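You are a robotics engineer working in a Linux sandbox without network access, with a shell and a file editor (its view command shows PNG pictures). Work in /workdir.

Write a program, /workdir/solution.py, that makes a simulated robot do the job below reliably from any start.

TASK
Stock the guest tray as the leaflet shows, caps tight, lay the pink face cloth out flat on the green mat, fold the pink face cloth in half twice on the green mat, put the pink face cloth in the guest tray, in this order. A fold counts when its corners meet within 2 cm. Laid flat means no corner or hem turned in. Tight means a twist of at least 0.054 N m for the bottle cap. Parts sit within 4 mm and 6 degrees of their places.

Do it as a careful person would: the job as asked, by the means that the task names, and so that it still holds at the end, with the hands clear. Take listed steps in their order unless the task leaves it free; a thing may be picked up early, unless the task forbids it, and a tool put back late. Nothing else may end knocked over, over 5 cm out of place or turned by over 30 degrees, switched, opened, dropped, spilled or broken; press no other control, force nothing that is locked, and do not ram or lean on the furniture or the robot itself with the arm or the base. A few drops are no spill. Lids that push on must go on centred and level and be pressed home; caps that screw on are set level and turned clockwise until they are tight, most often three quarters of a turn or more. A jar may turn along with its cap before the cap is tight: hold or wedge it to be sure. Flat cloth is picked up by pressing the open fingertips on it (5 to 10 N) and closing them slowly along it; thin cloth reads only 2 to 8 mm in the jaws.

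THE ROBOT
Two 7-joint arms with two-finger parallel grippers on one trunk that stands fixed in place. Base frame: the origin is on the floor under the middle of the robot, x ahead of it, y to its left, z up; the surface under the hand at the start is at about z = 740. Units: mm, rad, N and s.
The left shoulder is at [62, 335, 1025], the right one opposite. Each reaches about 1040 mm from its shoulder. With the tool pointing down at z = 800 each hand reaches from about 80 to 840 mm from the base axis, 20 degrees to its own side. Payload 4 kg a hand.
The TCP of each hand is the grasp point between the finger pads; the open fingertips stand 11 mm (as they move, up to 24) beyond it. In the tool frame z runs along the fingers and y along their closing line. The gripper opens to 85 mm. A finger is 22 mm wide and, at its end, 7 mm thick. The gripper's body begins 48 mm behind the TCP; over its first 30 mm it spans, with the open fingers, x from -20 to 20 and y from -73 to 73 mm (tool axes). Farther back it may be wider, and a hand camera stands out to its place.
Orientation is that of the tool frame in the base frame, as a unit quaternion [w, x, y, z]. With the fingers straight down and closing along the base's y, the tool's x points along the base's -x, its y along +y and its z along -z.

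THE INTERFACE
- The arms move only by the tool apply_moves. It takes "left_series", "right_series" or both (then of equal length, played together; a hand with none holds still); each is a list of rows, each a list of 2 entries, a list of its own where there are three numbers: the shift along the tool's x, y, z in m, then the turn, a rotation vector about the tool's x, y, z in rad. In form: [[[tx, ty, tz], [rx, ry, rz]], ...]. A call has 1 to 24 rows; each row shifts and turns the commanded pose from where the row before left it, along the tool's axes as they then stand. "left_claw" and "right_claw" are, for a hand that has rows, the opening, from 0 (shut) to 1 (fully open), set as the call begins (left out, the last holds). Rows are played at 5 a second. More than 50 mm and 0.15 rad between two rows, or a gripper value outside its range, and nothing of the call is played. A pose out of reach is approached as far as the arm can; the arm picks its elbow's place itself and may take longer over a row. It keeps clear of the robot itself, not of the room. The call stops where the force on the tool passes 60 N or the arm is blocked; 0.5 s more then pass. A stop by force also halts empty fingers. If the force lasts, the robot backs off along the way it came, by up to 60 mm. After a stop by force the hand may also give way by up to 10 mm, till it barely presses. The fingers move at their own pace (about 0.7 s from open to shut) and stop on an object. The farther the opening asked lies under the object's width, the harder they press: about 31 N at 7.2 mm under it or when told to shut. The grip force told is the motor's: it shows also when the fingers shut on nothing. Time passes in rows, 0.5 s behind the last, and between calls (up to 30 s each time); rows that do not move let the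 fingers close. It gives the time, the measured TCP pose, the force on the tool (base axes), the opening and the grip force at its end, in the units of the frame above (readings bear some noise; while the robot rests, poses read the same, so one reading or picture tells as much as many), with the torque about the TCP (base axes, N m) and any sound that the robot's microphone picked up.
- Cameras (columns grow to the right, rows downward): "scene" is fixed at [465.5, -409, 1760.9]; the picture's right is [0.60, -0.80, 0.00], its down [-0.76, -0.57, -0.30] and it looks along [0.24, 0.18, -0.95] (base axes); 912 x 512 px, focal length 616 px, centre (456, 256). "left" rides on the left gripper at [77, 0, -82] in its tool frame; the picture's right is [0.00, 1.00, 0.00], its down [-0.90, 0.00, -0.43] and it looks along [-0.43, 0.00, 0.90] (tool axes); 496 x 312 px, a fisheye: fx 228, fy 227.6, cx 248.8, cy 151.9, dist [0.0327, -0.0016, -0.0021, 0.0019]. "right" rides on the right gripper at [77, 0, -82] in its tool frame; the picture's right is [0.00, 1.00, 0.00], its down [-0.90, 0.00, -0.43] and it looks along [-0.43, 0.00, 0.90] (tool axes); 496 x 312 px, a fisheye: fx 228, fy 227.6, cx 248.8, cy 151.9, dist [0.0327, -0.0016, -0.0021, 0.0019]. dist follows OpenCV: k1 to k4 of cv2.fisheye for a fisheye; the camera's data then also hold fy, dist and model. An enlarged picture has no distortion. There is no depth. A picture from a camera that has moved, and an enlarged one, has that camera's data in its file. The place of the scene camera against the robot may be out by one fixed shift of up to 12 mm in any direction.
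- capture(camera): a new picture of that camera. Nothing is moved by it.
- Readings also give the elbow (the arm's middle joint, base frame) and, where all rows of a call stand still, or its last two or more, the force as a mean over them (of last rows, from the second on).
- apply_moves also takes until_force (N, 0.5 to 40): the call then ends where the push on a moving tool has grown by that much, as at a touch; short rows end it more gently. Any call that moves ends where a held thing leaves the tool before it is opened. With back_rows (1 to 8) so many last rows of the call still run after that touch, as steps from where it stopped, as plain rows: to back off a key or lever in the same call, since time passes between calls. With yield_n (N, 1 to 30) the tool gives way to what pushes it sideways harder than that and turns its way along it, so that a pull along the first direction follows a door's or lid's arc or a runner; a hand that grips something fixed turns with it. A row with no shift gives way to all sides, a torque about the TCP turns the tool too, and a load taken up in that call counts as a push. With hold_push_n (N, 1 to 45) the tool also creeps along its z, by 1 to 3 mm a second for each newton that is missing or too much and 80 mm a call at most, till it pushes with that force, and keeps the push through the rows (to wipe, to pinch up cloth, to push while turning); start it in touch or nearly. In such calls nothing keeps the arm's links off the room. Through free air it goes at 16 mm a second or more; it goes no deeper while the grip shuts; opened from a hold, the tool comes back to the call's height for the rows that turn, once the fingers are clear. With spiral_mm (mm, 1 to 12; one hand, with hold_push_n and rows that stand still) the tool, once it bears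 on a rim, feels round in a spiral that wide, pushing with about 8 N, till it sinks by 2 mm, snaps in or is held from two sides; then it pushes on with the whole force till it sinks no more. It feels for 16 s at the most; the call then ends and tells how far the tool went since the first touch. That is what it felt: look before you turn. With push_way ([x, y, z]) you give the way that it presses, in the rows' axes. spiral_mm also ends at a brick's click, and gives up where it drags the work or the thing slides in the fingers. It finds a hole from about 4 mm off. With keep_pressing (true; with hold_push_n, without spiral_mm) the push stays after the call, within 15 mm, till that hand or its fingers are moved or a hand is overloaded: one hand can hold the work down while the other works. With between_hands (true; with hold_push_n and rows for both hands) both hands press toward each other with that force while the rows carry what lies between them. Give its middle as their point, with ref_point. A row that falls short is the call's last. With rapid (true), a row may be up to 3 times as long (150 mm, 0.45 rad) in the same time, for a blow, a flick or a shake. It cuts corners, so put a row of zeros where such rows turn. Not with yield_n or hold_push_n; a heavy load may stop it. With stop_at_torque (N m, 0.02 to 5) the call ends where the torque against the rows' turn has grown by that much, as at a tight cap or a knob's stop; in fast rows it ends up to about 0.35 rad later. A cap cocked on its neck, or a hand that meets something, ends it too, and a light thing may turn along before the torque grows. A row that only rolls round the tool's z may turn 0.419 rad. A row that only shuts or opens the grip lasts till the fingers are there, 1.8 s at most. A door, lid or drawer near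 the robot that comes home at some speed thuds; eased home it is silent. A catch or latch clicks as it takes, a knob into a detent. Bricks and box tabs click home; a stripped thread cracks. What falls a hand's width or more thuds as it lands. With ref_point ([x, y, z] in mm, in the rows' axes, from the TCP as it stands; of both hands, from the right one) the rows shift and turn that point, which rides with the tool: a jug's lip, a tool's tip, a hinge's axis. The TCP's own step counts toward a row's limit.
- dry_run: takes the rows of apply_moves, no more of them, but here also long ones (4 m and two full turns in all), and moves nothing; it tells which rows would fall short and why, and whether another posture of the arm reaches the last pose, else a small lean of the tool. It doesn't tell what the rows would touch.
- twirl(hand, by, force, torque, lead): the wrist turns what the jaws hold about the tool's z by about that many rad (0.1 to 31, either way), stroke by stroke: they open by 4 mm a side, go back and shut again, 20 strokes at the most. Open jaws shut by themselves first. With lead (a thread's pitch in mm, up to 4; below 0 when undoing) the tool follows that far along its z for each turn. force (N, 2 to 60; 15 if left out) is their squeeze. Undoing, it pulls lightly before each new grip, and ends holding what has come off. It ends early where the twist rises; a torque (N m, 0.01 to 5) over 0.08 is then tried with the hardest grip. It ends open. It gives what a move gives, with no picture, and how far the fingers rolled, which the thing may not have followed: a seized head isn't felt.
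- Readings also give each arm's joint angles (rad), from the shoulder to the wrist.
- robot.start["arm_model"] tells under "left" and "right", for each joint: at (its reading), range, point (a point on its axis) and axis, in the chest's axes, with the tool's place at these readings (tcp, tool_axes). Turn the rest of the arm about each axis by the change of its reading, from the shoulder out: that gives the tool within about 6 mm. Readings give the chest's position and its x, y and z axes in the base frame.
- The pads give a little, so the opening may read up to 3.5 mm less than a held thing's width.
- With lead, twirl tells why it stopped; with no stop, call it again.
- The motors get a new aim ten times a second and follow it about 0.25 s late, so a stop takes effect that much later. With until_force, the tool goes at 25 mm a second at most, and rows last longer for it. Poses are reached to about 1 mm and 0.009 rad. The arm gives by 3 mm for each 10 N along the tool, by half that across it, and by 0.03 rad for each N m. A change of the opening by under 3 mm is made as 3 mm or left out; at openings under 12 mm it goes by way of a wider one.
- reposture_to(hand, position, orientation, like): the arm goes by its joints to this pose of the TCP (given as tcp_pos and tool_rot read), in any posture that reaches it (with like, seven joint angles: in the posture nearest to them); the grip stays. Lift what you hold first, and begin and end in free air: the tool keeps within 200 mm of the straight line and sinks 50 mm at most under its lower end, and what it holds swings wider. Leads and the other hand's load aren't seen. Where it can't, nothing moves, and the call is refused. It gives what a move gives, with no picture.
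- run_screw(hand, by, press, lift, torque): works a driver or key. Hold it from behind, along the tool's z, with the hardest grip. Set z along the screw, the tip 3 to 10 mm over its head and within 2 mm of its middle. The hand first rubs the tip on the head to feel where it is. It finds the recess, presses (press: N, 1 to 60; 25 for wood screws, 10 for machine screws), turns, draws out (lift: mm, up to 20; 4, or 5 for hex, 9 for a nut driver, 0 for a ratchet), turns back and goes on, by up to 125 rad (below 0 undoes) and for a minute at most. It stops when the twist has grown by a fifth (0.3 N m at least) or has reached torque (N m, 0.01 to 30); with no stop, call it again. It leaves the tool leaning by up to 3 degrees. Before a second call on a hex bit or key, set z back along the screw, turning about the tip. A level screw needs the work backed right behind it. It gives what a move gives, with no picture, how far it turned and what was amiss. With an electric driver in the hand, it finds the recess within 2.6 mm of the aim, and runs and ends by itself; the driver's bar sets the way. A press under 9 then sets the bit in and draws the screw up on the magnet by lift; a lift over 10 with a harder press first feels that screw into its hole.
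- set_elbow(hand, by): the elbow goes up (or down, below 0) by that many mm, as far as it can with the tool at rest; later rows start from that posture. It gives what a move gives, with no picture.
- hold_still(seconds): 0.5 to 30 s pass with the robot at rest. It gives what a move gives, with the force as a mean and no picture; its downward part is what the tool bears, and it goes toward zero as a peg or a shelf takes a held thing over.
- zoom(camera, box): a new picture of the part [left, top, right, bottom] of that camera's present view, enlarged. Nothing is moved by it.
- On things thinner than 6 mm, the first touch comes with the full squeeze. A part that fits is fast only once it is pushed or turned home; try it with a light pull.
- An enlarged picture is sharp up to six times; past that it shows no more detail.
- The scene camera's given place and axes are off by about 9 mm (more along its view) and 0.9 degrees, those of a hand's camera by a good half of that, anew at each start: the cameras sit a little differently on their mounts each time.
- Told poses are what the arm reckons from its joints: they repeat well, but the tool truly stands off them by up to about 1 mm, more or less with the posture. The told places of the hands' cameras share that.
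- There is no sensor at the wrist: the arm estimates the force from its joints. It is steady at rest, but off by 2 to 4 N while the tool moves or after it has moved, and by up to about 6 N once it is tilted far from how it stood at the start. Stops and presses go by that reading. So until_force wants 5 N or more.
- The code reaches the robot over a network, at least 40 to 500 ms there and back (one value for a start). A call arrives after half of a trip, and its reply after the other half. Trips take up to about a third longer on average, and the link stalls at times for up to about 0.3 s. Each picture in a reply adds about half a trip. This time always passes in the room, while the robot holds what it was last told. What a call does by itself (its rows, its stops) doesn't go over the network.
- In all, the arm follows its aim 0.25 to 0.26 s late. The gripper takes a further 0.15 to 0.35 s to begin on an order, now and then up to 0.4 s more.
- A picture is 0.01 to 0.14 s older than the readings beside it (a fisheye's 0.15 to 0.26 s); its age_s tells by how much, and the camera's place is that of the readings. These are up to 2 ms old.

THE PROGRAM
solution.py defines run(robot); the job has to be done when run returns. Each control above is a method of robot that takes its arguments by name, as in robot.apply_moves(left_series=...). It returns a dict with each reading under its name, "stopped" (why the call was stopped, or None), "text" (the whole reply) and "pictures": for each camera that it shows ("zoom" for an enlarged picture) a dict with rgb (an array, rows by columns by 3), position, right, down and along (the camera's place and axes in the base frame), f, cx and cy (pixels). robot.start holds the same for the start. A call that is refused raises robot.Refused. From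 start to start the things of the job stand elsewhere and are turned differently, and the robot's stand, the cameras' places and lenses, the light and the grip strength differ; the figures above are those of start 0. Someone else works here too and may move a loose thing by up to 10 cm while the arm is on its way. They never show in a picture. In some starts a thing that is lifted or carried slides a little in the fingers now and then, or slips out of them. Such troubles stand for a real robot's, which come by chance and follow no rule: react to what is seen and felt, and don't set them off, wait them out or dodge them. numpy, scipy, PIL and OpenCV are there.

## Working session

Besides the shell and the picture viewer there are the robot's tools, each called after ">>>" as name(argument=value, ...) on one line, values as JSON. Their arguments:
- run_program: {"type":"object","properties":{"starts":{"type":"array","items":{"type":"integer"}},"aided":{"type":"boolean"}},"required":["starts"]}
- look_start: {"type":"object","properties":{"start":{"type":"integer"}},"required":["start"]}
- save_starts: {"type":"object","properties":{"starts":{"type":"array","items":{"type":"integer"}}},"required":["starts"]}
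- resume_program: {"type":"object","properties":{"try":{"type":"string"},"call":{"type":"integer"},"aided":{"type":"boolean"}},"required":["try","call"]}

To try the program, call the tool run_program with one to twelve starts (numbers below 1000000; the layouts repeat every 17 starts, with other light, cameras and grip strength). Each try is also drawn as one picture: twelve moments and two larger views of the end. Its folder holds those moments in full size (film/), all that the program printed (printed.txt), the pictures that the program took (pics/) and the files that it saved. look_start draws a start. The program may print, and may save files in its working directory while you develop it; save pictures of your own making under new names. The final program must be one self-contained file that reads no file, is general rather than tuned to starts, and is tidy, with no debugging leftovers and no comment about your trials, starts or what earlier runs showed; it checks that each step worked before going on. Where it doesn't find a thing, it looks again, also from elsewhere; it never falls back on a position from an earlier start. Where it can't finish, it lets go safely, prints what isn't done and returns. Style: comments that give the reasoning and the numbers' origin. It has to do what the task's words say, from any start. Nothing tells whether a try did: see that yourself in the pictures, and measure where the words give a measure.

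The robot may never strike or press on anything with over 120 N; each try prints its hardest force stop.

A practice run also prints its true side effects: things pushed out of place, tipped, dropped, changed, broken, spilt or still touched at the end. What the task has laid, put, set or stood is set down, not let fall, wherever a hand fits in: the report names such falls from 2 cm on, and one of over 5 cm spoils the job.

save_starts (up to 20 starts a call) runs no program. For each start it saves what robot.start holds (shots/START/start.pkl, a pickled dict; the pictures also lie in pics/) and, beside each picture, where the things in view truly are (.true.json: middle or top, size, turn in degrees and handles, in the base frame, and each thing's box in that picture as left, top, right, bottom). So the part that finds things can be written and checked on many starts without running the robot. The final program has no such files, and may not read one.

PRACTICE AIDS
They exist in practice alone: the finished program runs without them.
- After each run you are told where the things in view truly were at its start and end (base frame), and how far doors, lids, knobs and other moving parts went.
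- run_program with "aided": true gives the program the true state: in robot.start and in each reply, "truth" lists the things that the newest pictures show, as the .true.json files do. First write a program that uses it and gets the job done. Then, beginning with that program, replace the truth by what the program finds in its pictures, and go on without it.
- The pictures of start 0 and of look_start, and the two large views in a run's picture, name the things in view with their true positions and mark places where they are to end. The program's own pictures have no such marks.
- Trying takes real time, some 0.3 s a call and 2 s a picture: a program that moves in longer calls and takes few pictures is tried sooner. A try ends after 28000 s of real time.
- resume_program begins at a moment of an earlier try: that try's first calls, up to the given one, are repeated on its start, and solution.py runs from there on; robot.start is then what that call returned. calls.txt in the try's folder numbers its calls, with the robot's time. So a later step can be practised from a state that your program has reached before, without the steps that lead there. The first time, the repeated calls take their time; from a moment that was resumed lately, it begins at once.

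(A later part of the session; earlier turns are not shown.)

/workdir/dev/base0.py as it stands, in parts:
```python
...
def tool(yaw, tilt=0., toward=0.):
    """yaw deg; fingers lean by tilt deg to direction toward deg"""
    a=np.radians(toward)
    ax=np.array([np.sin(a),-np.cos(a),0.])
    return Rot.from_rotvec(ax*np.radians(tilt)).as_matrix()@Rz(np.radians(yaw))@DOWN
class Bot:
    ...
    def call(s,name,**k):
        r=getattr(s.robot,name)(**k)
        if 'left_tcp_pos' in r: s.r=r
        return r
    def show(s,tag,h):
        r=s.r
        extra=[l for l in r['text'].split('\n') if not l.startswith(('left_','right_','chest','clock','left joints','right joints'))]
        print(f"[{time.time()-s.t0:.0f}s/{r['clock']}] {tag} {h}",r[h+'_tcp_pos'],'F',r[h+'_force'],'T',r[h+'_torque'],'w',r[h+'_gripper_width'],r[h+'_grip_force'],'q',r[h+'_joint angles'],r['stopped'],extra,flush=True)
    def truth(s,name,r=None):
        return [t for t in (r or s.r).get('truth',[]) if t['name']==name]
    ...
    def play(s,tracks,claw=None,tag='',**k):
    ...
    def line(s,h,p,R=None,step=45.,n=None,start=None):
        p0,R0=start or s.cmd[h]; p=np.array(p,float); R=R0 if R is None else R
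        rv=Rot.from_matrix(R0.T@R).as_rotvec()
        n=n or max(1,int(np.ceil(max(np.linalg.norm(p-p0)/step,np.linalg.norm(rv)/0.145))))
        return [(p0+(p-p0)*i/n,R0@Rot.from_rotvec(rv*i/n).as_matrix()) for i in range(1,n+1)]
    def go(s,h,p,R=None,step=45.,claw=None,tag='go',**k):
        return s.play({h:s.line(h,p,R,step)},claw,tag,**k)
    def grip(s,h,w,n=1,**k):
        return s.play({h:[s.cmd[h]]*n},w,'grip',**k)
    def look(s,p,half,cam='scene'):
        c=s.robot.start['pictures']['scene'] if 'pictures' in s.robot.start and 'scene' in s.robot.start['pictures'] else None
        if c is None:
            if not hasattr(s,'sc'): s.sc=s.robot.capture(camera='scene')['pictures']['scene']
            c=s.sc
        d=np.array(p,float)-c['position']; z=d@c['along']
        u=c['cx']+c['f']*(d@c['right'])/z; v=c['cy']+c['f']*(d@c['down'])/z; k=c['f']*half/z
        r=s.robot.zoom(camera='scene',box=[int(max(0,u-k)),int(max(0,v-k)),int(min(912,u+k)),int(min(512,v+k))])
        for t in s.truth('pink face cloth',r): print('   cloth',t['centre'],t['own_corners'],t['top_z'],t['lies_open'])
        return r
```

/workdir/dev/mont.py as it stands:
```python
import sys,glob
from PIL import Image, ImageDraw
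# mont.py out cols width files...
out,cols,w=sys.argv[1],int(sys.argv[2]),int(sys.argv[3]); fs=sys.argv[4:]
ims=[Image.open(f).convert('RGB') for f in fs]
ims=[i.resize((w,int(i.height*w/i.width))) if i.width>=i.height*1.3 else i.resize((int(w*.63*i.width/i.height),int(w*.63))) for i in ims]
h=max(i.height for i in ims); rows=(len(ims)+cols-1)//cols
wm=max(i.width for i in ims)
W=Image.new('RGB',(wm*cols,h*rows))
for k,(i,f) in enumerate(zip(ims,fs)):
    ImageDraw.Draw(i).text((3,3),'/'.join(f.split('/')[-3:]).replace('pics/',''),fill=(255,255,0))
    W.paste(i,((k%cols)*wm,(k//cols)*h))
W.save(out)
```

View /tmp/a.png

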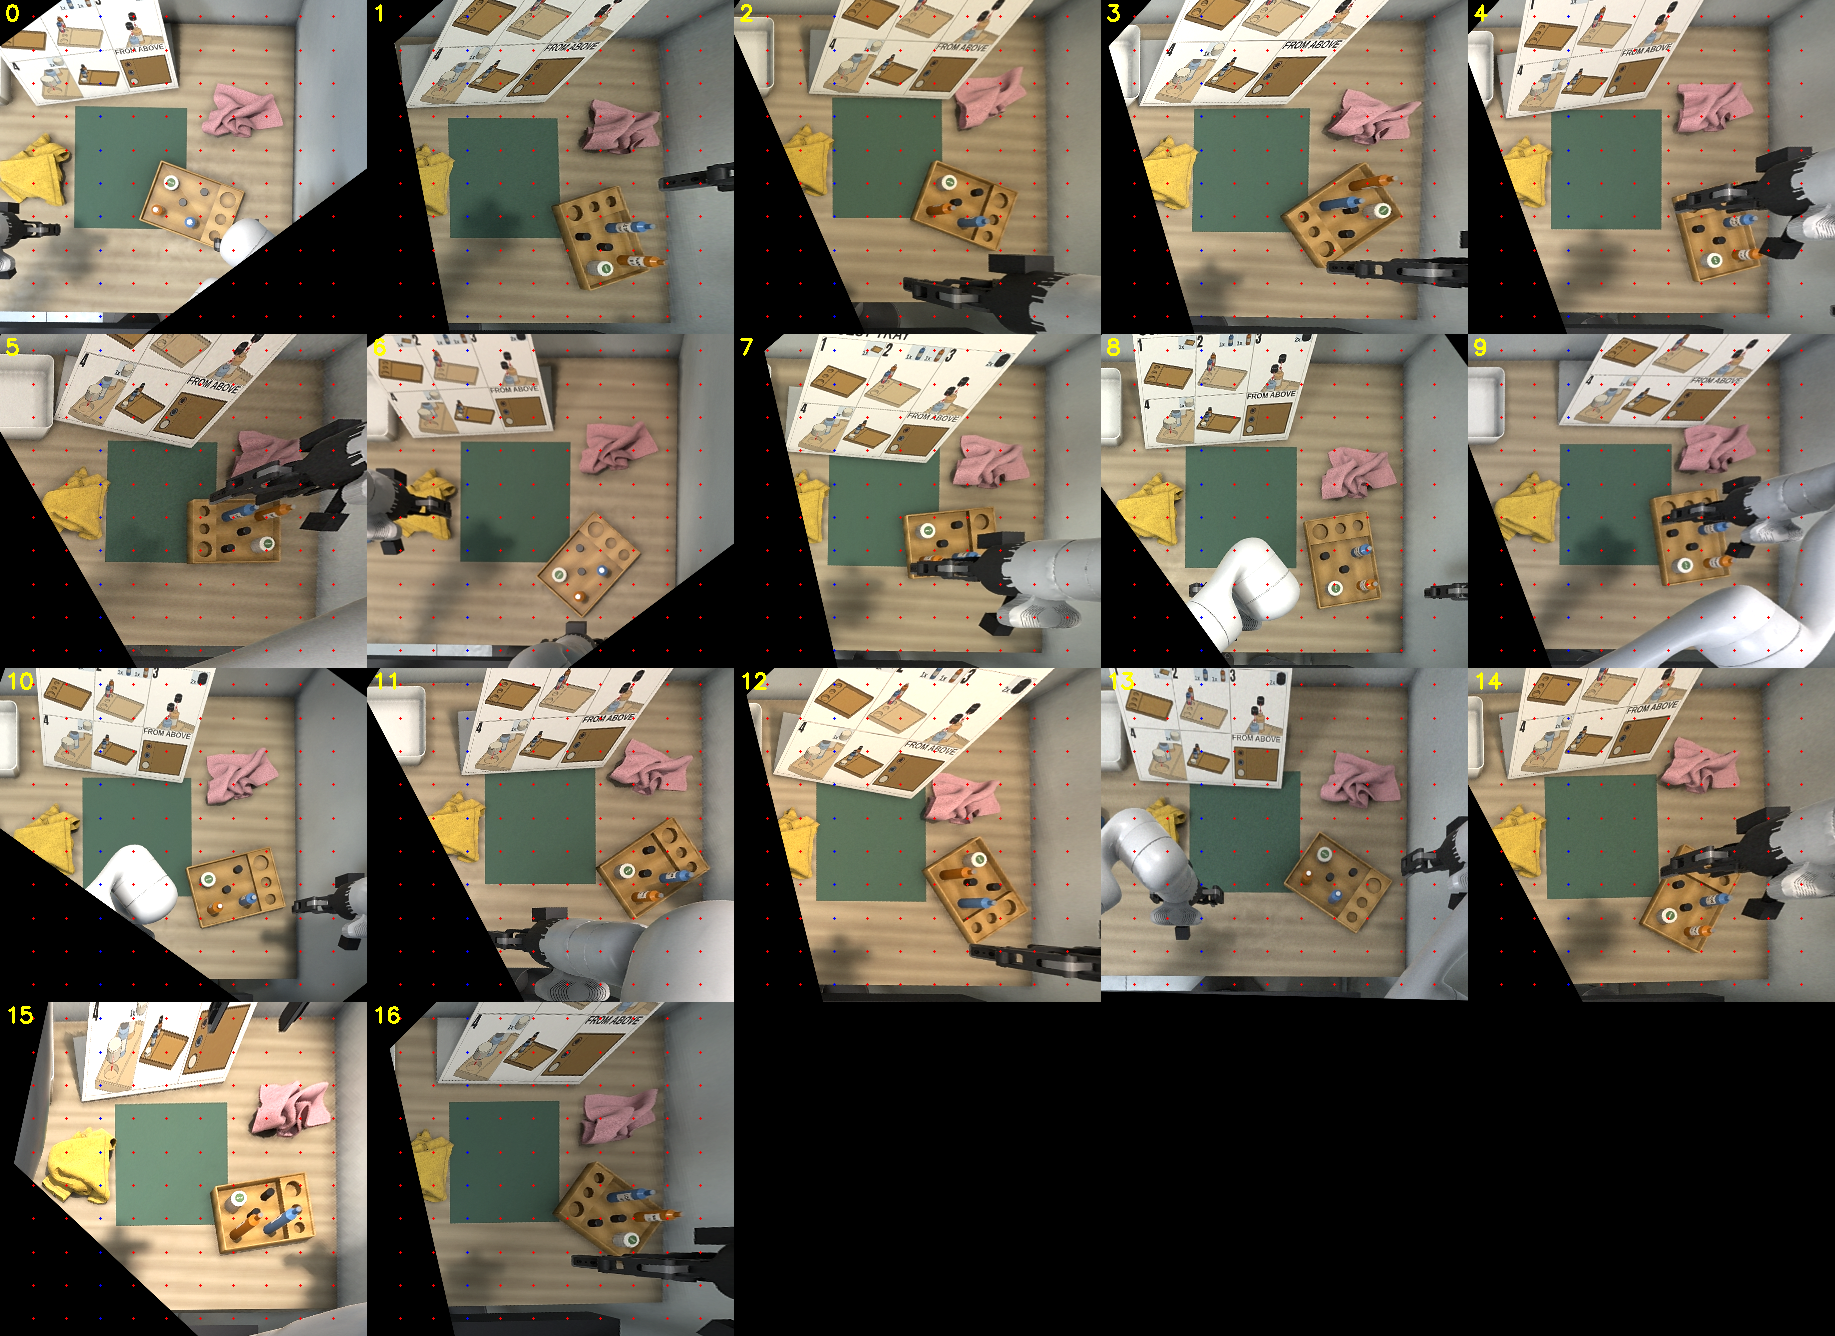

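```bash
cd /workdir/dev; cat >> base0.py <<'E'
def tip(w): return 24-(56.9-np.sqrt(57.15**2-(w/2-5.2)**2))
def unit(v): v=np.array(v,float); return v/np.linalg.norm(v)
def heading(v): return np.degrees(np.arctan2(v[1],v[0]))
def tcp_for(p,R,w): return np.array(p,float)-R[:,2]*tip(w)
def pinch(b,spec,w=30,push=7,look=True):
    """spec: hand -> (xy,R)"""
    tr={}
    def low(R): return 11*abs(R[2,0])+(w/2+7)*abs(R[2,1])
    def both(goal,step,claw=None,**k):
        n=max(len(b.line(h,*goal[h],step=step)) for h in goal)
        return b.play({h:b.line(h,*goal[h],n=n) for h in goal},claw,'pinch',**k)
    both({h:(tcp_for([*xy,800+low(R)],R,w),R) for h,(xy,R) in spec.items()},45,w)
    both({h:(tcp_for([*xy,755+low(R)],R,w),R) for h,(xy,R) in spec.items()},15,w)
    both({h:(tcp_for([*xy,745+low(R)],R,w),R) for h,(xy,R) in spec.items()},4,w)
    b.play({h:[b.cmd[h]]*3 for h in spec},w,'press',hold_push_n=push)
    b.play({h:[b.cmd[h]]*2 for h in spec},0,'shut',hold_push_n=push)
E
cat > e1.py <<'E'
def run(robot):
    b=Bot(robot)
    c=np.array(b.truth('pink face cloth')[0]['own_corners'])
    h='right'
    b.play({'left':b.line('left',[400,200,950],tool(135),n=20),h:b.line(h,[550,-380,1000],tool(135),n=20)})
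    b.go(h,[750,-380,900],tool(180,30,0))
    g=c[3][:2]+np.array([-22,-10])
    R=tool(180,30,0)
    pinch(b,{h:(g,R)})
    robot.capture(camera=h)
    p=b.cmd[h][0]
    b.go(h,p+[0,0,40],step=10)
    b.look([*g,740],120)
    b.go(h,[760,-380,1000],step=30)
    b.go(h,[700,-300,1140],step=30)
    b.play({h:b.line(h,[620,-130,1140],tool(180,30,0),n=14),'left':b.line('left',[560,100,900],tool(110,80,-70),n=14)})
    b.call('hold_still',seconds=2)
    b.look([620,-130,950],300)
    robot.capture(camera='left')
    b.call('hold_still',seconds=.5)
    b.look([620,-130,950],300)
    robot.capture(camera='left')
    b.play({h:b.line(h,[730,-130,1110],tool(180,30,0),n=14),'left':b.line('left',[400,200,950],tool(135),n=14)})
    b.go(h,[450,-130,790],tool(180,0,0),step=25)
    b.look([620,-130,740],250)
    b.grip(h,40,4)
    b.go(h,[400,-350,1000])
    b.look([620,-130,740],250)
E
cat base0.py e1.py > ../solution.py
```

```text
(no output)
```

>>> run_program(starts=[13,10], aided=true)

```text
start 13: the program ran to its end; ended at 45 s after 25 calls; force stops 0; side effects: none; picture: runs/005_start13/film.png
truly, at the start (base frame, mm): guest tray middle [487.0, -390.0, 750.0], turned 56.0 degrees; little shampoo bottle middle [495.0, -295.0, 780.0], turned 56.0 degrees; little lotion bottle middle [440.0, -377.0, 780.0], turned 56.0 degrees; round soap middle [565.0, -348.0, 757.0], turned 56.0 degrees; bottle cap middle [502.0, -367.0, 753.0], turned 56.0 degrees; bottle cap middle [517.0, -434.0, 753.0], turned 56.0 degrees; pink face cloth middle [771.0, -438.0, 761.0], its own corners [[801.0, -369.0, 745.0], [718.0, -425.0, 743.0], [734.0, -575.0, 743.0], [873.0, -388.0, 744.0]], 34% lying open; green mat top [640.0, -115.0, 740.0], turned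 -90.0 degrees; guest tray inside top [506.0, -362.0, 745.0], turned 56.0 degrees; yellow t-shirt middle [624.0, 154.0, 763.0], its own corners (two of the hem, then the upper outer ends) [[535.0, 135.0, 742.0], [605.0, 76.0, 755.0], [679.0, 67.0, 751.0], [589.0, 256.0, 741.0]], the middle of its top edge [731.0, 122.0, 754.0], 24% lying open
truly, at the end (base frame, mm): guest tray middle [487.0, -390.0, 750.0], turned 56.0 degrees; little shampoo bottle middle [495.0, -295.0, 780.0], turned 56.0 degrees; little lotion bottle middle [440.0, -377.0, 780.0], turned 56.0 degrees; round soap middle [565.0, -348.0, 757.0], turned 56.0 degrees; bottle cap middle [502.0, -367.0, 753.0], turned 56.0 degrees; bottle cap middle [517.0, -434.0, 753.0], turned 56.0 degrees; pink face cloth middle [570.0, -147.0, 752.0], its own corners [[567.0, -81.0, 743.0], [667.0, -182.0, 743.0], [647.0, -80.0, 744.0], [391.0, -122.0, 743.0]], 47% lying open; green mat top [640.0, -115.0, 740.0], turned -90.0 degrees; guest tray inside top [506.0, -362.0, 745.0], turned 56.0 degrees; yellow t-shirt middle [624.0, 154.0, 763.0], its own corners (two of the hem, then the upper outer ends) [[535.0, 135.0, 742.0], [605.0, 76.0, 755.0], [679.0, 67.0, 751.0], [589.0, 256.0, 741.0]], the middle of its top edge [731.0, 122.0, 754.0], 24% lying open; folded blue t-shirt middle [611.0, 394.0, 770.0], turned -89.0 degrees; folded blue t-shirt middle [607.0, 387.0, 750.0], turned -91.0 degrees
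0.4 0.1 q [-0.141, 1.103, -0.075, 1.077, 0.009, 0.442, 0.122] None []
[36s/18.1] shut right [846.5, -397.2, 768.9] F [-2.0, 0.0, 6.9] T [-0.14, -0.11, 0.13] w 4.0 12.3 q [-0.14, 1.105, -0.072, 1.075, 0.009, 0.433, 0.12] None []
[43s/19.7] go right [844.7, -396.4, 802.2] F [-0.7, -1.3, -2.3] T [0.07, -0.23, 0.2] w 4.0 11.6 q [-0.136, 1.054, -0.07, 1.063, 0.009, 0.504, 0.113] None []
   cloth [774.0, -436.0, 761.0] [[801.0, -369.0, 745.0], [718.0, -425.0, 743.0], [737.0, -577.0, 743.0], [873.0, -383.0, 780.0]] 798.0 0.35
[52s/22.3] go right [760.4, -379.6, 994.2] F [-0.3, -3.0, -0.8] T [0.34, 0.02, 0.36] w 4.0 11.6 q [-0.133, 0.639, -0.073, 1.26, 0.005, 0.721, 0.086] None []
[57s/24.1] go right [702.1, -300.9, 1134.4] F [-1.1, -0.7, -1.6] T [0.11, -0.16, -0.01] w 4.0 12.3 q [0.037, 0.428, -0.038, 1.161, 0.061, 1.031, -0.082] None []
[69s/27.9]  right [622.2, -130.2, 1136.6] F [-0.6, -1.4, -0.6] T [0.19, -0.09, 0.1] w 4.0 11.8 q [0.431, 0.342, -0.028, 1.278, 0.258, 1.061, -0.529] None []
[69s/27.9]  left [560.0, 100.6, 900.7] F [-0.8, 2.2, -0.4] T [-0.39, -0.34, -0.29] w 85.2 0.1 q [-0.206, 0.974, -0.084, 2.002, -1.723, 1.302, 2.983] None []
   cloth [612.0, -133.0, 943.0] [[673.0, -103.0, 901.0], [572.0, -175.0, 768.0], [668.0, -92.0, 865.0], [650.0, -116.0, 1115.0]] 1121.0 0.16
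   cloth [614.0, -131.0, 943.0] [[672.0, -99.0, 902.0], [583.0, -175.0, 767.0], [667.0, -87.0, 866.0], [650.0, -116.0, 1115.0]] 1121.0 0.16
[94s/36.1]  right [731.2, -130.7, 1105.3] F [-1.9, -0.2, -2.4] T [-0.08, -0.18, -0.02] w 4.0 11.9 q [0.351, 0.611, -0.026, 0.944, 0.213, 1.108, -0.417] None []
[94s/36.1]  left [400.1, 200.6, 951.1] F [1.0, 1.1, 0.9] T [-0.21, 0.11, 0.1] w 85.2 0.0 q [0.991, 0.283, 0.794, 1.937, -0.237, 1.007, 0.693] None []
[109s/40.3] go right [448.3, -129.3, 787.8] F [0.1, -0.6, -0.2] T [0.06, 0.0, 0.1] w 4.0 11.9 q [0.396, 0.672, -0.103, 1.864, 0.094, 0.618, -0.555] None []
   cloth [570.0, -145.0, 753.0] [[567.0, -81.0, 743.0], [667.0, -182.0, 743.0], [647.0, -80.0, 744.0], [463.0, -117.0, 759.0]] 779.0 0.43
[114s/42.4] grip right [448.4, -129.4, 787.8] F [-0.1, -0.2, -0.7] T [0.02, -0.01, 0.1] w 40.0 0.1 q [0.394, 0.672, -0.105, 1.862, 0.094, 0.62, -0.553] None []
[117s/44.4] go right [400.3, -349.7, 997.6] F [-1.2, -1.2, -1.2] T [0.16, -0.12, 0.01] w 40.0 0.1 q [-0.129, 0.143, -0.072, 1.869, 0.005, 1.138, 0.054] None []
   cloth [570.0, -147.0, 752.0] [[567.0, -81.0, 743.0], [667.0, -182.0, 743.0], [647.0, -80.0, 744.0], [391.0, -122.0, 743.0]] 772.0 0.47

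start 10: the program ran to its end; ended at 40 s after 25 calls; force stops 0; side effects: none; picture: runs/005_start10/film.png
truly, at the start (base frame, mm): guest tray middle [485.0, -407.0, 750.0], turned 104.0 degrees; little shampoo bottle middle [420.0, -338.0, 780.0], turned 104.0 degrees; little lotion bottle middle [444.0, -434.0, 780.0], turned 104.0 degrees; round soap middle [505.0, -321.0, 757.0], turned 104.0 degrees; bottle cap middle [478.0, -380.0, 753.0], turned 104.0 degrees; bottle cap middle [538.0, -414.0, 753.0], turned 104.0 degrees; pink face cloth middle [806.0, -405.0, 762.0], its own corners [[806.0, -327.0, 746.0], [753.0, -410.0, 743.0], [825.0, -544.0, 743.0], [881.0, -325.0, 744.0]], 33% lying open; green mat top [640.0, -115.0, 740.0], turned -90.0 degrees; guest tray inside top [476.0, -374.0, 745.0], turned 104.0 degrees; yellow t-shirt middle [624.0, 155.0, 763.0], its own corners (two of the hem, then the upper outer ends) [[535.0, 135.0, 742.0], [605.0, 76.0, 755.0], [679.0, 67.0, 751.0], [589.0, 256.0, 741.0]], the middle of its top edge [731.0, 122.0, 754.0], 24% lying open
truly, at the end (base frame, mm): guest tray middle [485.0, -407.0, 750.0], turned 104.0 degrees; little shampoo bottle middle [420.0, -338.0, 780.0], turned 104.0 degrees; little lotion bottle middle [444.0, -434.0, 780.0], turned 104.0 degrees; round soap middle [505.0, -321.0, 757.0], turned 104.0 degrees; bottle cap middle [478.0, -380.0, 753.0], turned 104.0 degrees; bottle cap middle [538.0, -414.0, 753.0], turned 104.0 degrees; pink face cloth middle [598.0, -142.0, 752.0], its own corners [[553.0, -76.0, 743.0], [652.0, -148.0, 743.0], [692.0, -178.0, 775.0], [428.0, -142.0, 779.0]], 37% lying open; green mat top [640.0, -115.0, 740.0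], turned -90.0 degrees; guest tray inside top [476.0, -374.0, 745.0], turned 104.0 degrees; yellow t-shirt middle [624.0, 155.0, 763.0], its own corners (two of the hem, then the upper outer ends) [[535.0, 135.0, 742.0], [605.0, 76.0, 755.0], [679.0, 67.0, 751.0], [589.0, 256.0, 741.0]], the middle of its top edge [731.0, 122.0, 754.0], 24% lying open; folded blue t-shirt middle [611.0, 394.0, 770.0], turned -89.0 degrees; folded blue t-shirt middle [607.0, 387.0, 750.0], turned -91.0 degrees
-0.11] w 30.4 0.5 q [-0.031, 1.108, -0.059, 1.065, 0.113, 0.44, -0.072] None []
[24s/14.0] shut right [852.6, -334.6, 768.6] F [0.0, 0.3, 6.7] T [0.11, 0.04, 0.05] w 2.8 24.8 q [-0.038, 1.112, -0.066, 1.058, 0.112, 0.447, -0.065] None []
[30s/15.7] go right [851.5, -334.6, 802.3] F [2.2, 0.0, -0.8] T [0.01, 0.2, 0.02] w 2.8 25.1 q [-0.04, 1.059, -0.073, 1.058, 0.108, 0.499, -0.059] None []
   cloth [809.0, -402.0, 761.0] [[802.0, -325.0, 744.0], [753.0, -410.0, 743.0], [825.0, -545.0, 743.0], [871.0, -322.0, 778.0]] 798.0 0.36
[38s/18.1] go right [759.8, -379.9, 993.9] F [0.8, 0.5, 0.1] T [0.08, 0.17, -0.1] w 2.8 24.1 q [-0.175, 0.642, -0.147, 1.262, 0.072, 0.717, 0.04] None []
[44s/19.9] go right [700.9, -300.8, 1133.6] F [1.2, -0.4, -1.1] T [0.15, -0.01, -0.06] w 2.8 24.8 q [-0.014, 0.428, -0.12, 1.168, 0.106, 1.026, -0.113] None []
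[54s/23.6]  right [619.6, -130.7, 1134.4] F [1.4, -0.6, -1.2] T [0.21, 0.07, -0.36] w 2.8 25.3 q [0.382, 0.342, -0.105, 1.288, 0.302, 1.063, -0.559] None []
[54s/23.6]  left [559.4, 101.1, 900.8] F [-2.6, -2.3, -2.0] T [-0.74, -0.09, 0.46] w 85.0 0.1 q [-0.183, 0.967, -0.051, 2.007, -1.73, 1.325, 2.979] None []
   cloth [624.0, -130.0, 921.0] [[608.0, -72.0, 879.0], [640.0, -159.0, 743.0], [676.0, -181.0, 856.0], [637.0, -119.0, 1108.0]] 1113.0 0.15
   cloth [623.0, -131.0, 921.0] [[603.0, -73.0, 879.0], [640.0, -159.0, 743.0], [676.0, -176.0, 855.0], [637.0, -119.0, 1108.0]] 1113.0 0.15
[79s/31.6]  right [729.3, -130.5, 1103.6] F [0.8, -0.3, 1.2] T [-0.06, 0.22, 0.0] w 2.8 24.6 q [0.325, 0.606, -0.094, 0.965, 0.278, 1.098, -0.452] None []
[79s/31.6]  left [400.2, 199.8, 951.5] F [-0.2, -1.2, 0.4] T [0.03, -0.11, 0.08] w 85.0 0.1 q [1.018, 0.295, 0.829, 1.93, -0.253, 1.021, 0.705] None []
[90s/35.8] go right [446.7, -131.5, 784.5] F [2.1, -0.6, -0.1] T [0.21, 0.19, -0.11] w 2.8 25.0 q [0.346, 0.682, -0.18, 1.873, 0.188, 0.611, -0.635] None []
   cloth [597.0, -141.0, 753.0] [[553.0, -76.0, 743.0], [652.0, -148.0, 743.0], [692.0, -178.0, 776.0], [452.0, -119.0, 757.0]] 776.0 0.37
[97s/38.0] grip right [447.2, -131.8, 784.7] F [1.7, -0.6, -0.1] T [0.16, 0.24, -0.17] w 39.5 0.0 q [0.344, 0.682, -0.18, 1.871, 0.188, 0.611, -0.634] None []
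[101s/40.2] go right [398.7, -351.5, 996.3] F [0.5, -0.3, 0.1] T [0.14, 0.19, -0.02] w 39.5 0.0 q [-0.23, 0.145, -0.188, 1.876, 0.033, 1.127, 0.028] None []
   cloth [598.0, -142.0, 752.0] [[553.0, -76.0, 743.0], [652.0, -148.0, 743.0], [692.0, -178.0, 775.0], [428.0, -142.0, 779.0]] 779.0 0.37
```

```bash
cd /workdir; for d in $(ls -d runs/* | tail -2); do cut -c1-200 $d/printed.txt | sed -e 's/ T \[[^]]*\]//' -e 's/ q \[[^]]*\]//'; done; python3 dev/mont.py /tmp/a.png 4 470 $(for d in $(ls -d runs/* | tail -2); do ls $d/pics/*.png | tail -n +4; done)
```

```text
[4s/4.6]  left [399.5, 200.3, 951.5] F [-0.6, -1.4, -1.0] w 85.0 0.0 None []
[4s/4.6]  right [550.4, -379.9, 998.8] F [1.4, -0.5, 0.5] w 85.0 0.0 None []
[6s/6.8] go right [749.4, -379.2, 899.1] F [0.1, 0.4, 0.2] w 85.0 0.1 None []
[9s/8.5] pinch right [847.3, -334.9, 825.0] F [1.2, -0.7, 0.5] w 30.1 0.1 None []
[11s/9.7] pinch right [846.9, -334.5, 779.5] F [1.0, -0.2, -0.7] w 30.1 0.1 None []
[14s/10.9] pinch right [846.9, -334.6, 770.3] F [1.0, -0.4, 0.5] w 30.1 0.0 None []
[18s/12.2] press right [851.7, -334.3, 768.3] F [0.0, -0.1, 5.0] w 30.4 0.5 None []
[24s/14.0] shut right [852.6, -334.6, 768.6] F [0.0, 0.3, 6.7] w 2.8 24.8 None []
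[30s/15.7] go right [851.5, -334.6, 802.3] F [2.2, 0.0, -0.8] w 2.8 25.1 None []
   cloth [809.0, -402.0, 761.0] [[802.0, -325.0, 744.0], [753.0, -410.0, 743.0], [825.0, -545.0, 743.0], [871.0, -322.0, 778.0]] 798.0 0.36
[38s/18.1] go right [759.8, -379.9, 993.9] F [0.8, 0.5, 0.1] w 2.8 24.1 None []
[44s/19.9] go right [700.9, -300.8, 1133.6] F [1.2, -0.4, -1.1] w 2.8 24.8 None []
[54s/23.6]  right [619.6, -130.7, 1134.4] F [1.4, -0.6, -1.2] w 2.8 25.3 None []
[54s/23.6]  left [559.4, 101.1, 900.8] F [-2.6, -2.3, -2.0] w 85.0 0.1 None []
   cloth [624.0, -130.0, 921.0] [[608.0, -72.0, 879.0], [640.0, -159.0, 743.0], [676.0, -181.0, 856.0], [637.0, -119.0, 1108.0]] 1113.0 0.15
   cloth [623.0, -131.0, 921.0] [[603.0, -73.0, 879.0], [640.0, -159.0, 743.0], [676.0, -176.0, 855.0], [637.0, -119.0, 1108.0]] 1113.0 0.15
[79s/31.6]  right [729.3, -130.5, 1103.6] F [0.8, -0.3, 1.2] w 2.8 24.6 None []
[79s/31.6]  left [400.2, 199.8, 951.5] F [-0.2, -1.2, 0.4] w 85.0 0.1 None []
[90s/35.8] go right [446.7, -131.5, 784.5] F [2.1, -0.6, -0.1] w 2.8 25.0 None []
   cloth [597.0, -141.0, 753.0] [[553.0, -76.0, 743.0], [652.0, -148.0, 743.0], [692.0, -178.0, 776.0], [452.0, -119.0, 757.0]] 776.0 0.37
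[97s/38.0] grip right [447.2, -131.8, 784.7] F [1.7, -0.6, -0.1] w 39.5 0.0 None []
[101s/40.2] go right [398.7, -351.5, 996.3] F [0.5, -0.3, 0.1] w 39.5 0.0 None []
   cloth [598.0, -142.0, 752.0] [[553.0, -76.0, 743.0], [652.0, -148.0, 743.0], [692.0, -178.0, 775.0], [428.0, -142.0, 779.0]] 779.0 0.37
[5s/4.6]  left [400.0, 200.4, 950.8] F [-0.8, 1.7, -2.2] w 85.2 0.0 None []
[5s/4.6]  right [549.8, -379.7, 1000.7] F [-0.7, -0.9, -0.4] w 85.2 0.2 None []
[7s/6.6] go right [750.0, -378.9, 901.4] F [0.5, -1.1, 0.0] w 85.2 0.1 None []
[9s/8.4] pinch right [839.1, -397.0, 826.9] F [-0.3, -1.0, 0.5] w 30.4 0.2 None []
[11s/9.8] pinch right [839.3, -396.9, 782.1] F [0.1, 0.0, -0.7] w 30.4 0.0 None []
[14s/11.0] pinch right [839.7, -397.0, 771.7] F [0.0, -0.9, 0.3] w 30.4 0.1 None []
[18s/12.2] press right [844.0, -397.3, 768.6] F [-1.8, -0.3, 4.3] w 30.4 0.1 None []
[36s/18.1] shut right [846.5, -397.2, 768.9] F [-2.0, 0.0, 6.9] w 4.0 12.3 None []
[43s/19.7] go right [844.7, -396.4, 802.2] F [-0.7, -1.3, -2.3] w 4.0 11.6 None []
   cloth [774.0, -436.0, 761.0] [[801.0, -369.0, 745.0], [718.0, -425.0, 743.0], [737.0, -577.0, 743.0], [873.0, -383.0, 780.0]] 798.0 0.35
[52s/22.3] go right [760.4, -379.6, 994.2] F [-0.3, -3.0, -0.8] w 4.0 11.6 None []
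[57s/24.1] go right [702.1, -300.9, 1134.4] F [-1.1, -0.7, -1.6] w 4.0 12.3 None []
[69s/27.9]  right [622.2, -130.2, 1136.6] F [-0.6, -1.4, -0.6] w 4.0 11.8 None []
[69s/27.9]  left [560.0, 100.6, 900.7] F [-0.8, 2.2, -0.4] w 85.2 0.1 None []
   cloth [612.0, -133.0, 943.0] [[673.0, -103.0, 901.0], [572.0, -175.0, 768.0], [668.0, -92.0, 865.0], [650.0, -116.0, 1115.0]] 1121.0 0.16
   cloth [614.0, -131.0, 943.0] [[672.0, -99.0, 902.0], [583.0, -175.0, 767.0], [667.0, -87.0, 866.0], [650.0, -116.0, 1115.0]] 1121.0 0.16
[94s/36.1]  right [731.2, -130.7, 1105.3] F [-1.9, -0.2, -2.4] w 4.0 11.9 None []
[94s/36.1]  left [400.1, 200.6, 951.1] F [1.0, 1.1, 0.9] w 85.2 0.0 None []
[109s/40.3] go right [448.3, -129.3, 787.8] F [0.1, -0.6, -0.2] w 4.0 11.9 None []
   cloth [570.0, -145.0, 753.0] [[567.0, -81.0, 743.0], [667.0, -182.0, 743.0], [647.0, -80.0, 744.0], [463.0, -117.0, 759.0]] 779.0 0.43
[114s/42.4] grip right [448.4, -129.4, 787.8] F [-0.1, -0.2, -0.7] w 40.0 0.1 None []
[117s/44.4] go right [400.3, -349.7, 997.6] F [-1.2, -1.2, -1.2] w 40.0 0.1 None []
   cloth [570.0, -147.0, 752.0] [[567.0, -81.0, 743.0], [667.0, -182.0, 743.0], [647.0, -80.0, 744.0], [391.0, -122.0, 743.0]] 772.0 0.47
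```

View /tmp/a.png

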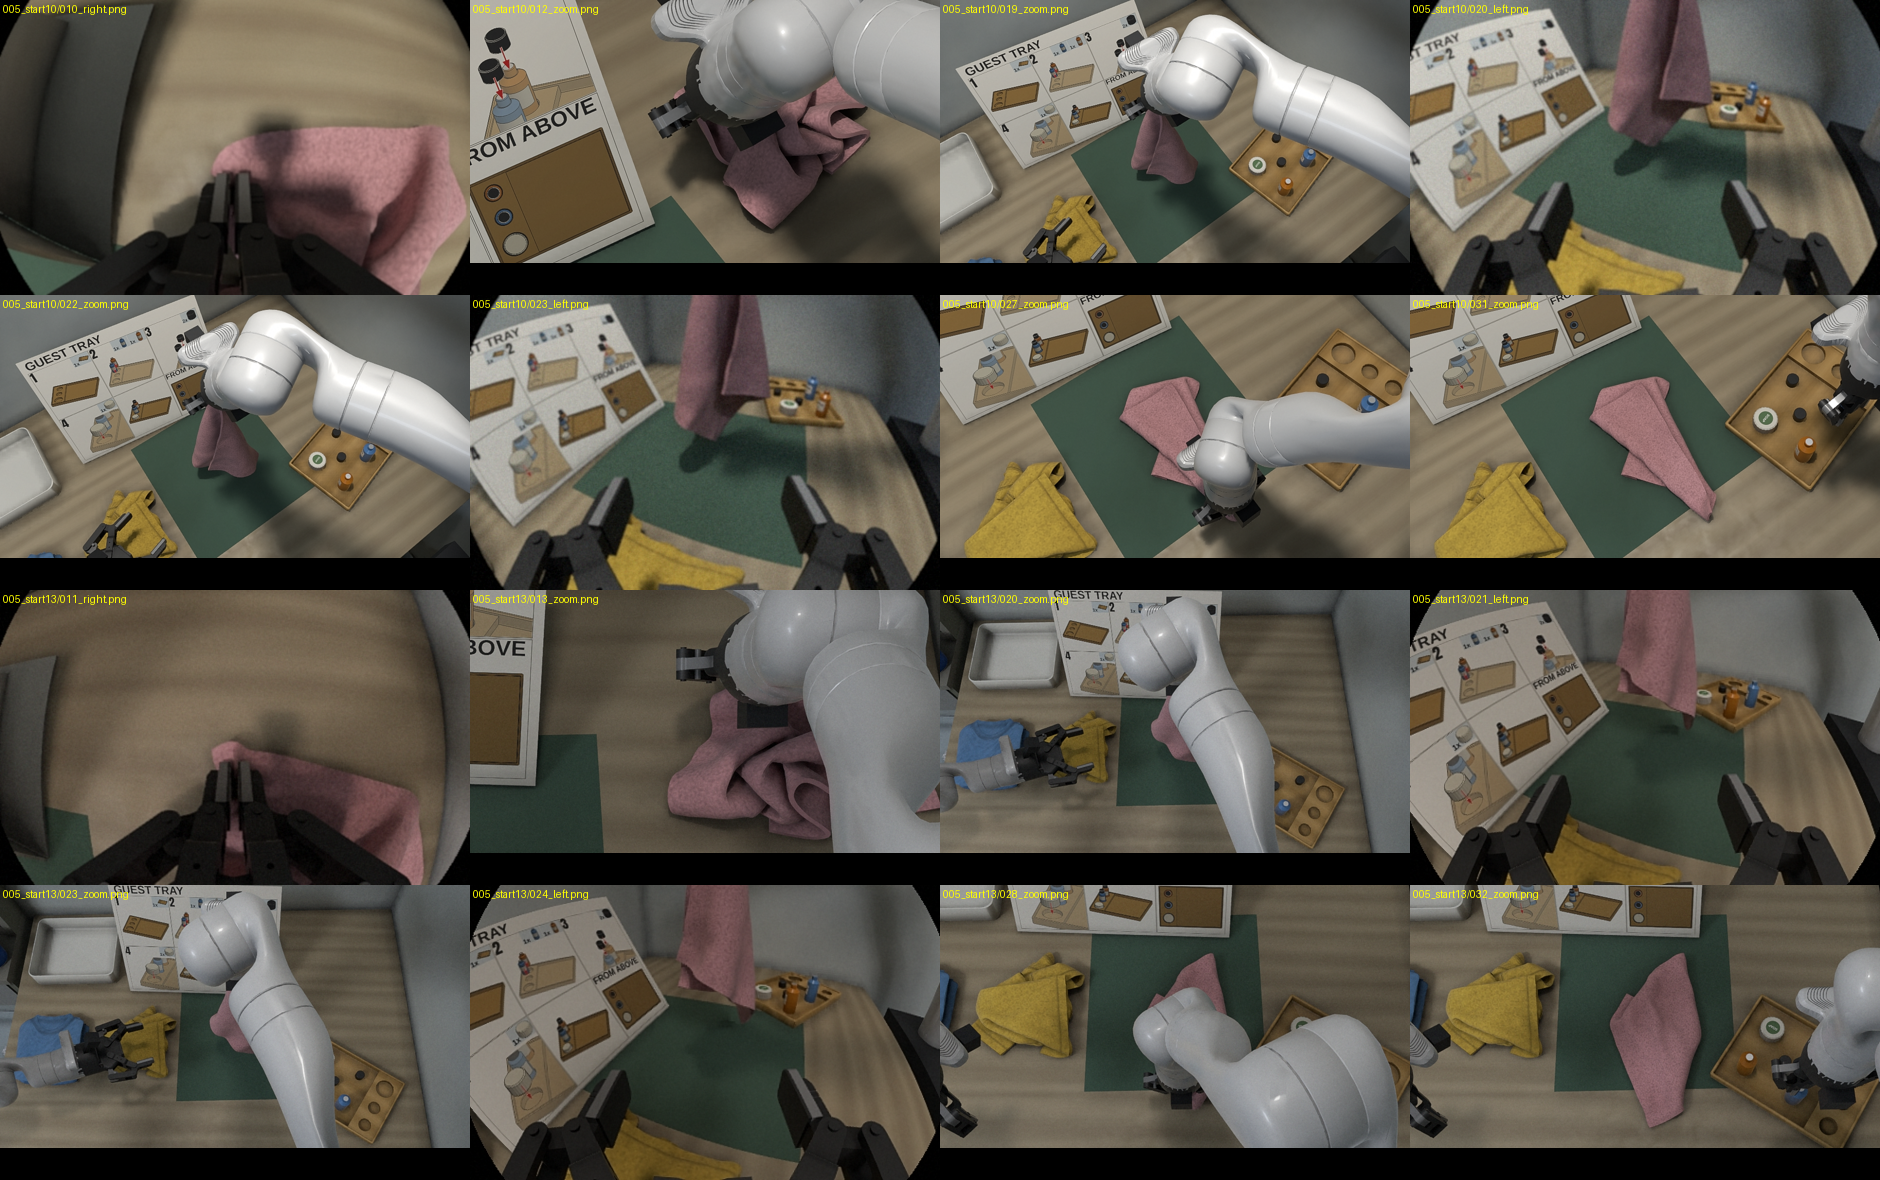

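```bash
cd /workdir; python3 -c "
from PIL import Image
a=Image.open('runs/005_start13/pics/032_zoom.png').crop((300,100,680,500)).resize((760,800));b=Image.open('runs/005_start10/pics/031_zoom.png').crop((300,100,680,500)).resize((760,800))
W=Image.new('RGB',(1520,800));W.paste(a,(0,0));W.paste(b,(760,0));W=W.point(lambda v:min(255,int(v*1.4)));W.save('/tmp/a.png')"; cat runs/005_start13/calls.txt | tail -5
```

```text
21 40.3 s apply_moves
22 40.5 s zoom
23 42.4 s apply_moves
24 44.4 s apply_moves
25 44.5 s zoom
```

View /tmp/a.png

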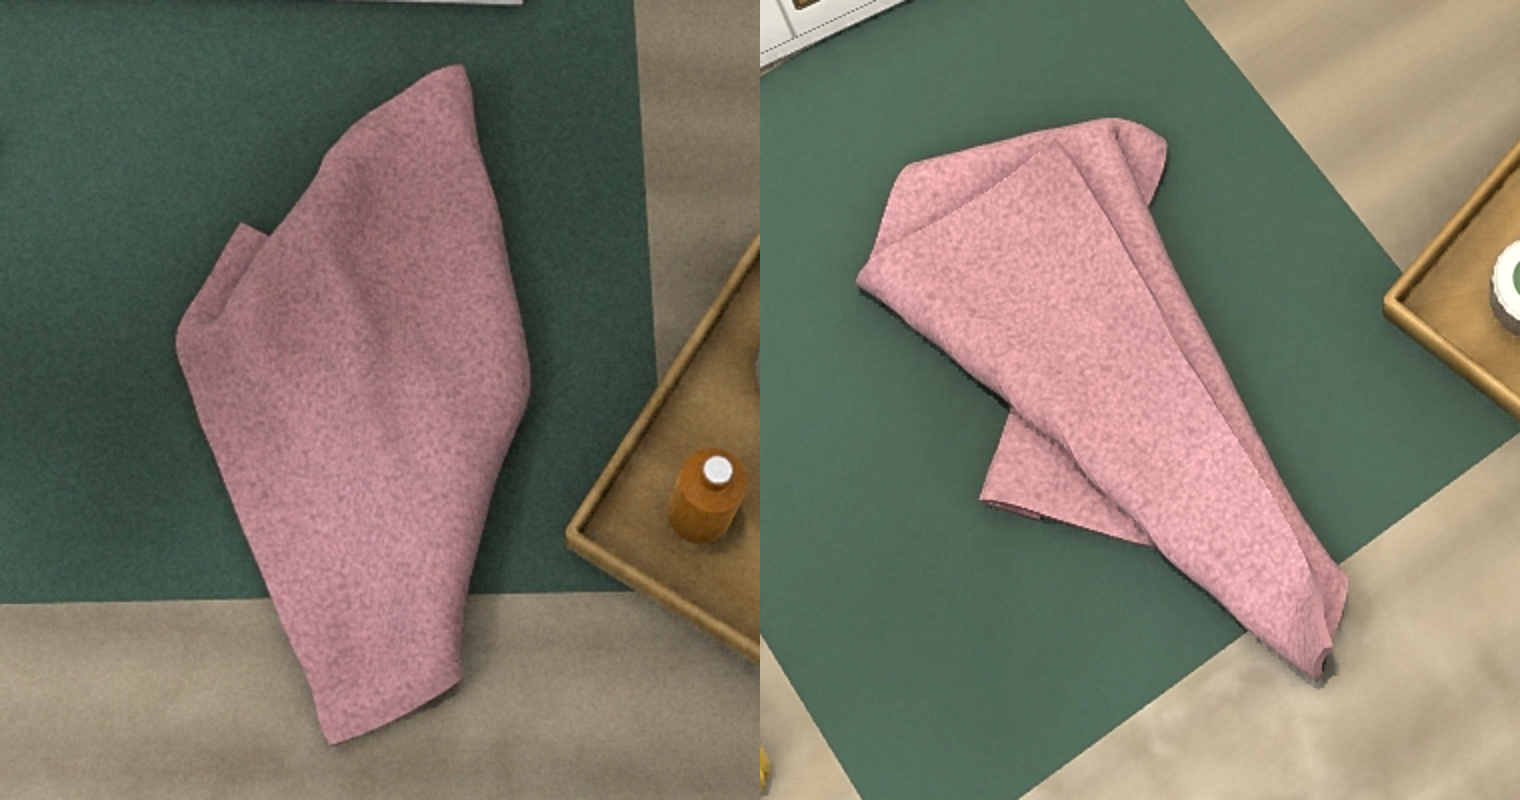

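```bash
cd /workdir/dev; python3 - <<'E'
s=open('base0.py').read()
a=s.index("    def show(s,tag,h):"); b=s.index("    def truth(")
s=s[:a]+'''    def log(s,*a):
        open('log.txt','a').write(' '.join(str(x) for x in a)+'\\n')
    def show(s,tag,h):
        r=s.r
        extra=[l[:150] for l in r['text'].split('\\n') if not l.startswith(('left_','right_','chest','clock','left joints','right joints','stops so far'))]
        s.log(f"[{time.time()-s.t0:.0f}/{r['clock']}] {tag} {h[0]}",r[h+'_tcp_pos'],'F',r[h+'_force'],'Tz',r[h+'_torque'][2],'w',r[h+'_gripper_width'],r[h+'_grip_force'],extra or '')
'''+s[b:]
s=s.replace("print('   cloth'","s.log('   cloth'")
s+='''
def both(b,goal,step=45,claw=None,tag='both',**k):
    n=max(len(b.line(h,*goal[h],step=step)) for h in goal)
    return b.play({h:b.line(h,*goal[h],n=n) for h in goal},claw,tag,**k)
def tips(b,goal,step=45,w=0,**k):
    return both(b,{h:(tcp_for(p,R,w),R) for h,(p,R) in goal.items()},step,**k)
'''
open('base0.py','w').write(s)
E
cat > e1.py <<'E'
def run(robot):
    b=Bot(robot)
    b.go('right',[420,-200,800],tool(200),step=20)
    r=b.look([600,-130,740],200)
    c=np.array(b.truth('pink face cloth',r)[0]['own_corners'])
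    g=c[0][:2]+np.array([5,-15])
    b.go('left',[520,0,880],tool(110,10,-70))
    robot.capture(camera='left')
    pinch(b,{'left':(g,tool(160,15,-20))})
    robot.capture(camera='left')
    tips(b,{'left':([540,-60,790],tool(160,15,-20)),'right':([430,-200,790],tool(200))},15)
    tips(b,{'left':([560,-30,1040],tool(180,30,0)),'right':([540,-210,1040],tool(220,30,0))},30)
    b.look([560,-130,900],250)
    tips(b,{'left':([560,-10,1040],tool(180,30,0)),'right':([560,-220,1040],tool(220,30,0))},10)
    b.look([560,-130,900],250)
    for k in range(5):
        b.go('left',b.cmd['left'][0]+[0,8,0],step=4)
        b.show('other','right')
        b.look([560,-130,900],250)
E
cat base0.py e1.py > ../solution.py
cat > /workdir/dev/last.sh <<'E'
#!/bin/bash
# last.sh [cols] [width] [skip]: log and montage of the newest run
cd /workdir; d=$(ls -d runs/* | tail -1); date; echo $d; cat $d/log.txt 2>/dev/null | cut -c1-260 | sed -e 's/\.0\b//g' -e 's/, /,/g'
python3 dev/mont.py /tmp/a.png ${1:-4} ${2:-470} $(ls $d/pics/*.png | tail -n +${3:-1})
E
chmod +x last.sh
```

```text
(no output)
```

>>> resume_program(try="005_start10", call=21, aided=true)

```text
start 10: the program ran to its end; ended at 63 s after 26 calls; force stops 0; side effects: face cloth is still touched; picture: runs/006_start10/film.png
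truly, at the start (base frame, mm): guest tray middle [485.0, -407.0, 750.0], turned 104.0 degrees; little shampoo bottle middle [420.0, -338.0, 780.0], turned 104.0 degrees; little lotion bottle middle [444.0, -434.0, 780.0], turned 104.0 degrees; round soap middle [505.0, -321.0, 757.0], turned 104.0 degrees; bottle cap middle [478.0, -380.0, 753.0], turned 104.0 degrees; bottle cap middle [538.0, -414.0, 753.0], turned 104.0 degrees; pink face cloth middle [806.0, -405.0, 762.0], its own corners [[806.0, -327.0, 746.0], [753.0, -410.0, 743.0], [825.0, -544.0, 743.0], [881.0, -325.0, 744.0]], 33% lying open; green mat top [640.0, -115.0, 740.0], turned -90.0 degrees; guest tray inside top [476.0, -374.0, 745.0], turned 104.0 degrees; yellow t-shirt middle [624.0, 155.0, 763.0], its own corners (two of the hem, then the upper outer ends) [[535.0, 135.0, 742.0], [605.0, 76.0, 755.0], [679.0, 67.0, 751.0], [589.0, 256.0, 741.0]], the middle of its top edge [731.0, 122.0, 754.0], 24% lying open
truly, at the end (base frame, mm): guest tray middle [485.0, -407.0, 750.0], turned 104.0 degrees; little shampoo bottle middle [420.0, -338.0, 780.0], turned 104.0 degrees; little lotion bottle middle [444.0, -434.0, 780.0], turned 104.0 degrees; round soap middle [505.0, -321.0, 757.0], turned 104.0 degrees; bottle cap middle [478.0, -380.0, 753.0], turned 104.0 degrees; pink face cloth middle [565.0, -218.0, 852.0], its own corners [[494.0, -201.0, 804.0], [596.0, -172.0, 743.0], [619.0, -217.0, 781.0], [553.0, -210.0, 1030.0]], 17% lying open; green mat top [640.0, -115.0, 740.0], turned -90.0 degrees; guest tray inside top [476.0, -374.0, 745.0], turned 104.0 degrees; yellow t-shirt middle [624.0, 155.0, 763.0], its own corners (two of the hem, then the upper outer ends) [[535.0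, 135.0, 742.0], [605.0, 76.0, 755.0], [679.0, 67.0, 751.0], [589.0, 256.0, 741.0]], the middle of its top edge [731.0, 122.0, 754.0], 24% lying open; guest tray leaflet middle [923.0, -54.0, 873.0], turned -97.0 degrees
```

```bash
cd /workdir; dev/last.sh; ls runs/$(ls runs | tail -1)
```

```text
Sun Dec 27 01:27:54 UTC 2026
runs/006_start10
[6/37.2] go r [420.2,-200,801] F [1.5,0.1,0] Tz -0.17 w 2.8 25.1 
   cloth [567,-158,753] [[508,-103,743],[636,-148,743],[665,-167,772],[420,-187,773]] 783 0.37
[15/39.6] go l [518.9,-0.3,880.1] F [-1.7,-0.4,-2.6] Tz -0.05 w 85 0 
[23/41.7] pinch l [506.7,-114.8,826.1] F [-2.7,6.3,1.9] Tz -0.15 w 30.1 0.2 
[27/43] pinch l [506.7,-115.9,780.6] F [-0.5,0.2,0.3] Tz 0.08 w 30.1 0 
[32/44.2] pinch l [506.7,-116.5,771.3] F [-2.1,0,1.6] Tz 0.1 w 30.1 0.4 
[37/45.4] press l [506.9,-116.7,769.5] F [-1.6,-0.1,5.2] Tz 0.08 w 30.1 0.1 
[64/51.2] shut l [508.6,-116.7,769.5] F [-2.1,1.1,6.8] Tz -0.07 w 2.8 3 
[71/52.7] both l [525.6,-76.7,794.3] F [-1.2,-0.2,-1.6] Tz 0.17 w 0 20.1 ['stopped in row 5 (left hand): the held thing left the tool; the commanded pose is now the measured one']
[71/52.7] both r [427.9,-200.6,810] F [0.9,-2,0.6] Tz -0.26 w 2.8 24.7 ['stopped in row 5 (left hand): the held thing left the tool; the commanded pose is now the measured one']
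[81/55.3] both l [547.8,-30,1061.7] F [-1.1,-1.7,-1.5] Tz 0.17 w 0 20.4 
[81/55.3] both r [527,-210.2,1061.1] F [0.7,0.2,-1] Tz -0.32 w 2.8 25.1 
   cloth [554,-209,852] [[490,-176,804],[596,-172,743],[607,-210,783],[533,-200,1030]] 1042 0.16
[87/56.7] both l [547.2,-10.3,1060.7] F [-0.4,-1,-0.8] Tz 0.09 w 0 20.3 
[87/56.7] both r [547.7,-220.7,1060.7] F [0.1,0.4,-0.7] Tz -0.1 w 2.8 24.8 
   cloth [566,-220,852] [[486,-218,803],[596,-172,743],[621,-214,781],[553,-211,1030]] 1041 0.17
[93/57.9] go l [547.3,-2.4,1061.2] F [-0.1,-1.5,-0.6] Tz 0.13 w 0 20.8 
[93/57.9] other r [547.3,-220.3,1061] F [0.1,0.5,-0.7] Tz -0.09 w 2.8 24.5 
   cloth [566,-218,852] [[496,-200,804],[596,-172,743],[620,-216,781],[553,-210,1030]] 1042 0.17
[98/59.1] go l [547.3,6.2,1061] F [-0.6,-1.5,-0.8] Tz 0.06 w 0 19.9 
[98/59.1] other r [547.3,-220.3,1060.9] F [0.2,0.5,-0.6] Tz -0.09 w 2.8 25.3 
   cloth [565,-218,852] [[498,-195,804],[596,-172,743],[619,-217,781],[553,-210,1030]] 1042 0.17
[102/60.3] go l [547.5,14,1060.7] F [-0.6,-0.8,-0.9] Tz 0.09 w 0 19.7 
[102/60.3] other r [547.3,-220.3,1060.9] F [0.1,0.5,-0.7] Tz -0.08 w 2.8 25.4 
   cloth [565,-218,852] [[498,-199,803],[596,-172,743],[620,-215,781],[553,-210,1030]] 1042 0.17
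[107/61.5] go l [547.6,22.3,1060.8] F [0.6,-0.3,-1.7] Tz 0.12 w 0 20.2 
[107/61.5] other r [547.3,-220.4,1060.9] F [0.1,0.5,-0.7] Tz -0.09 w 2.8 24.8 
   cloth [565,-218,852] [[494,-202,803],[596,-172,743],[619,-217,781],[553,-210,1030]] 1042 0.17
[111/62.6] go l [547.2,29.8,1061.4] F [0.5,0,-2.1] Tz 0.12 w 0 20.6 
[111/62.6] other r [547.3,-220.3,1060.9] F [0.1,0.5,-0.8] Tz -0.08 w 2.8 24.7 
   cloth [565,-218,852] [[494,-201,804],[596,-172,743],[619,-217,781],[553,-210,1030]] 1042 0.17
calls.txt
film
film.png
log.txt
pics
printed.txt
solution.py
```

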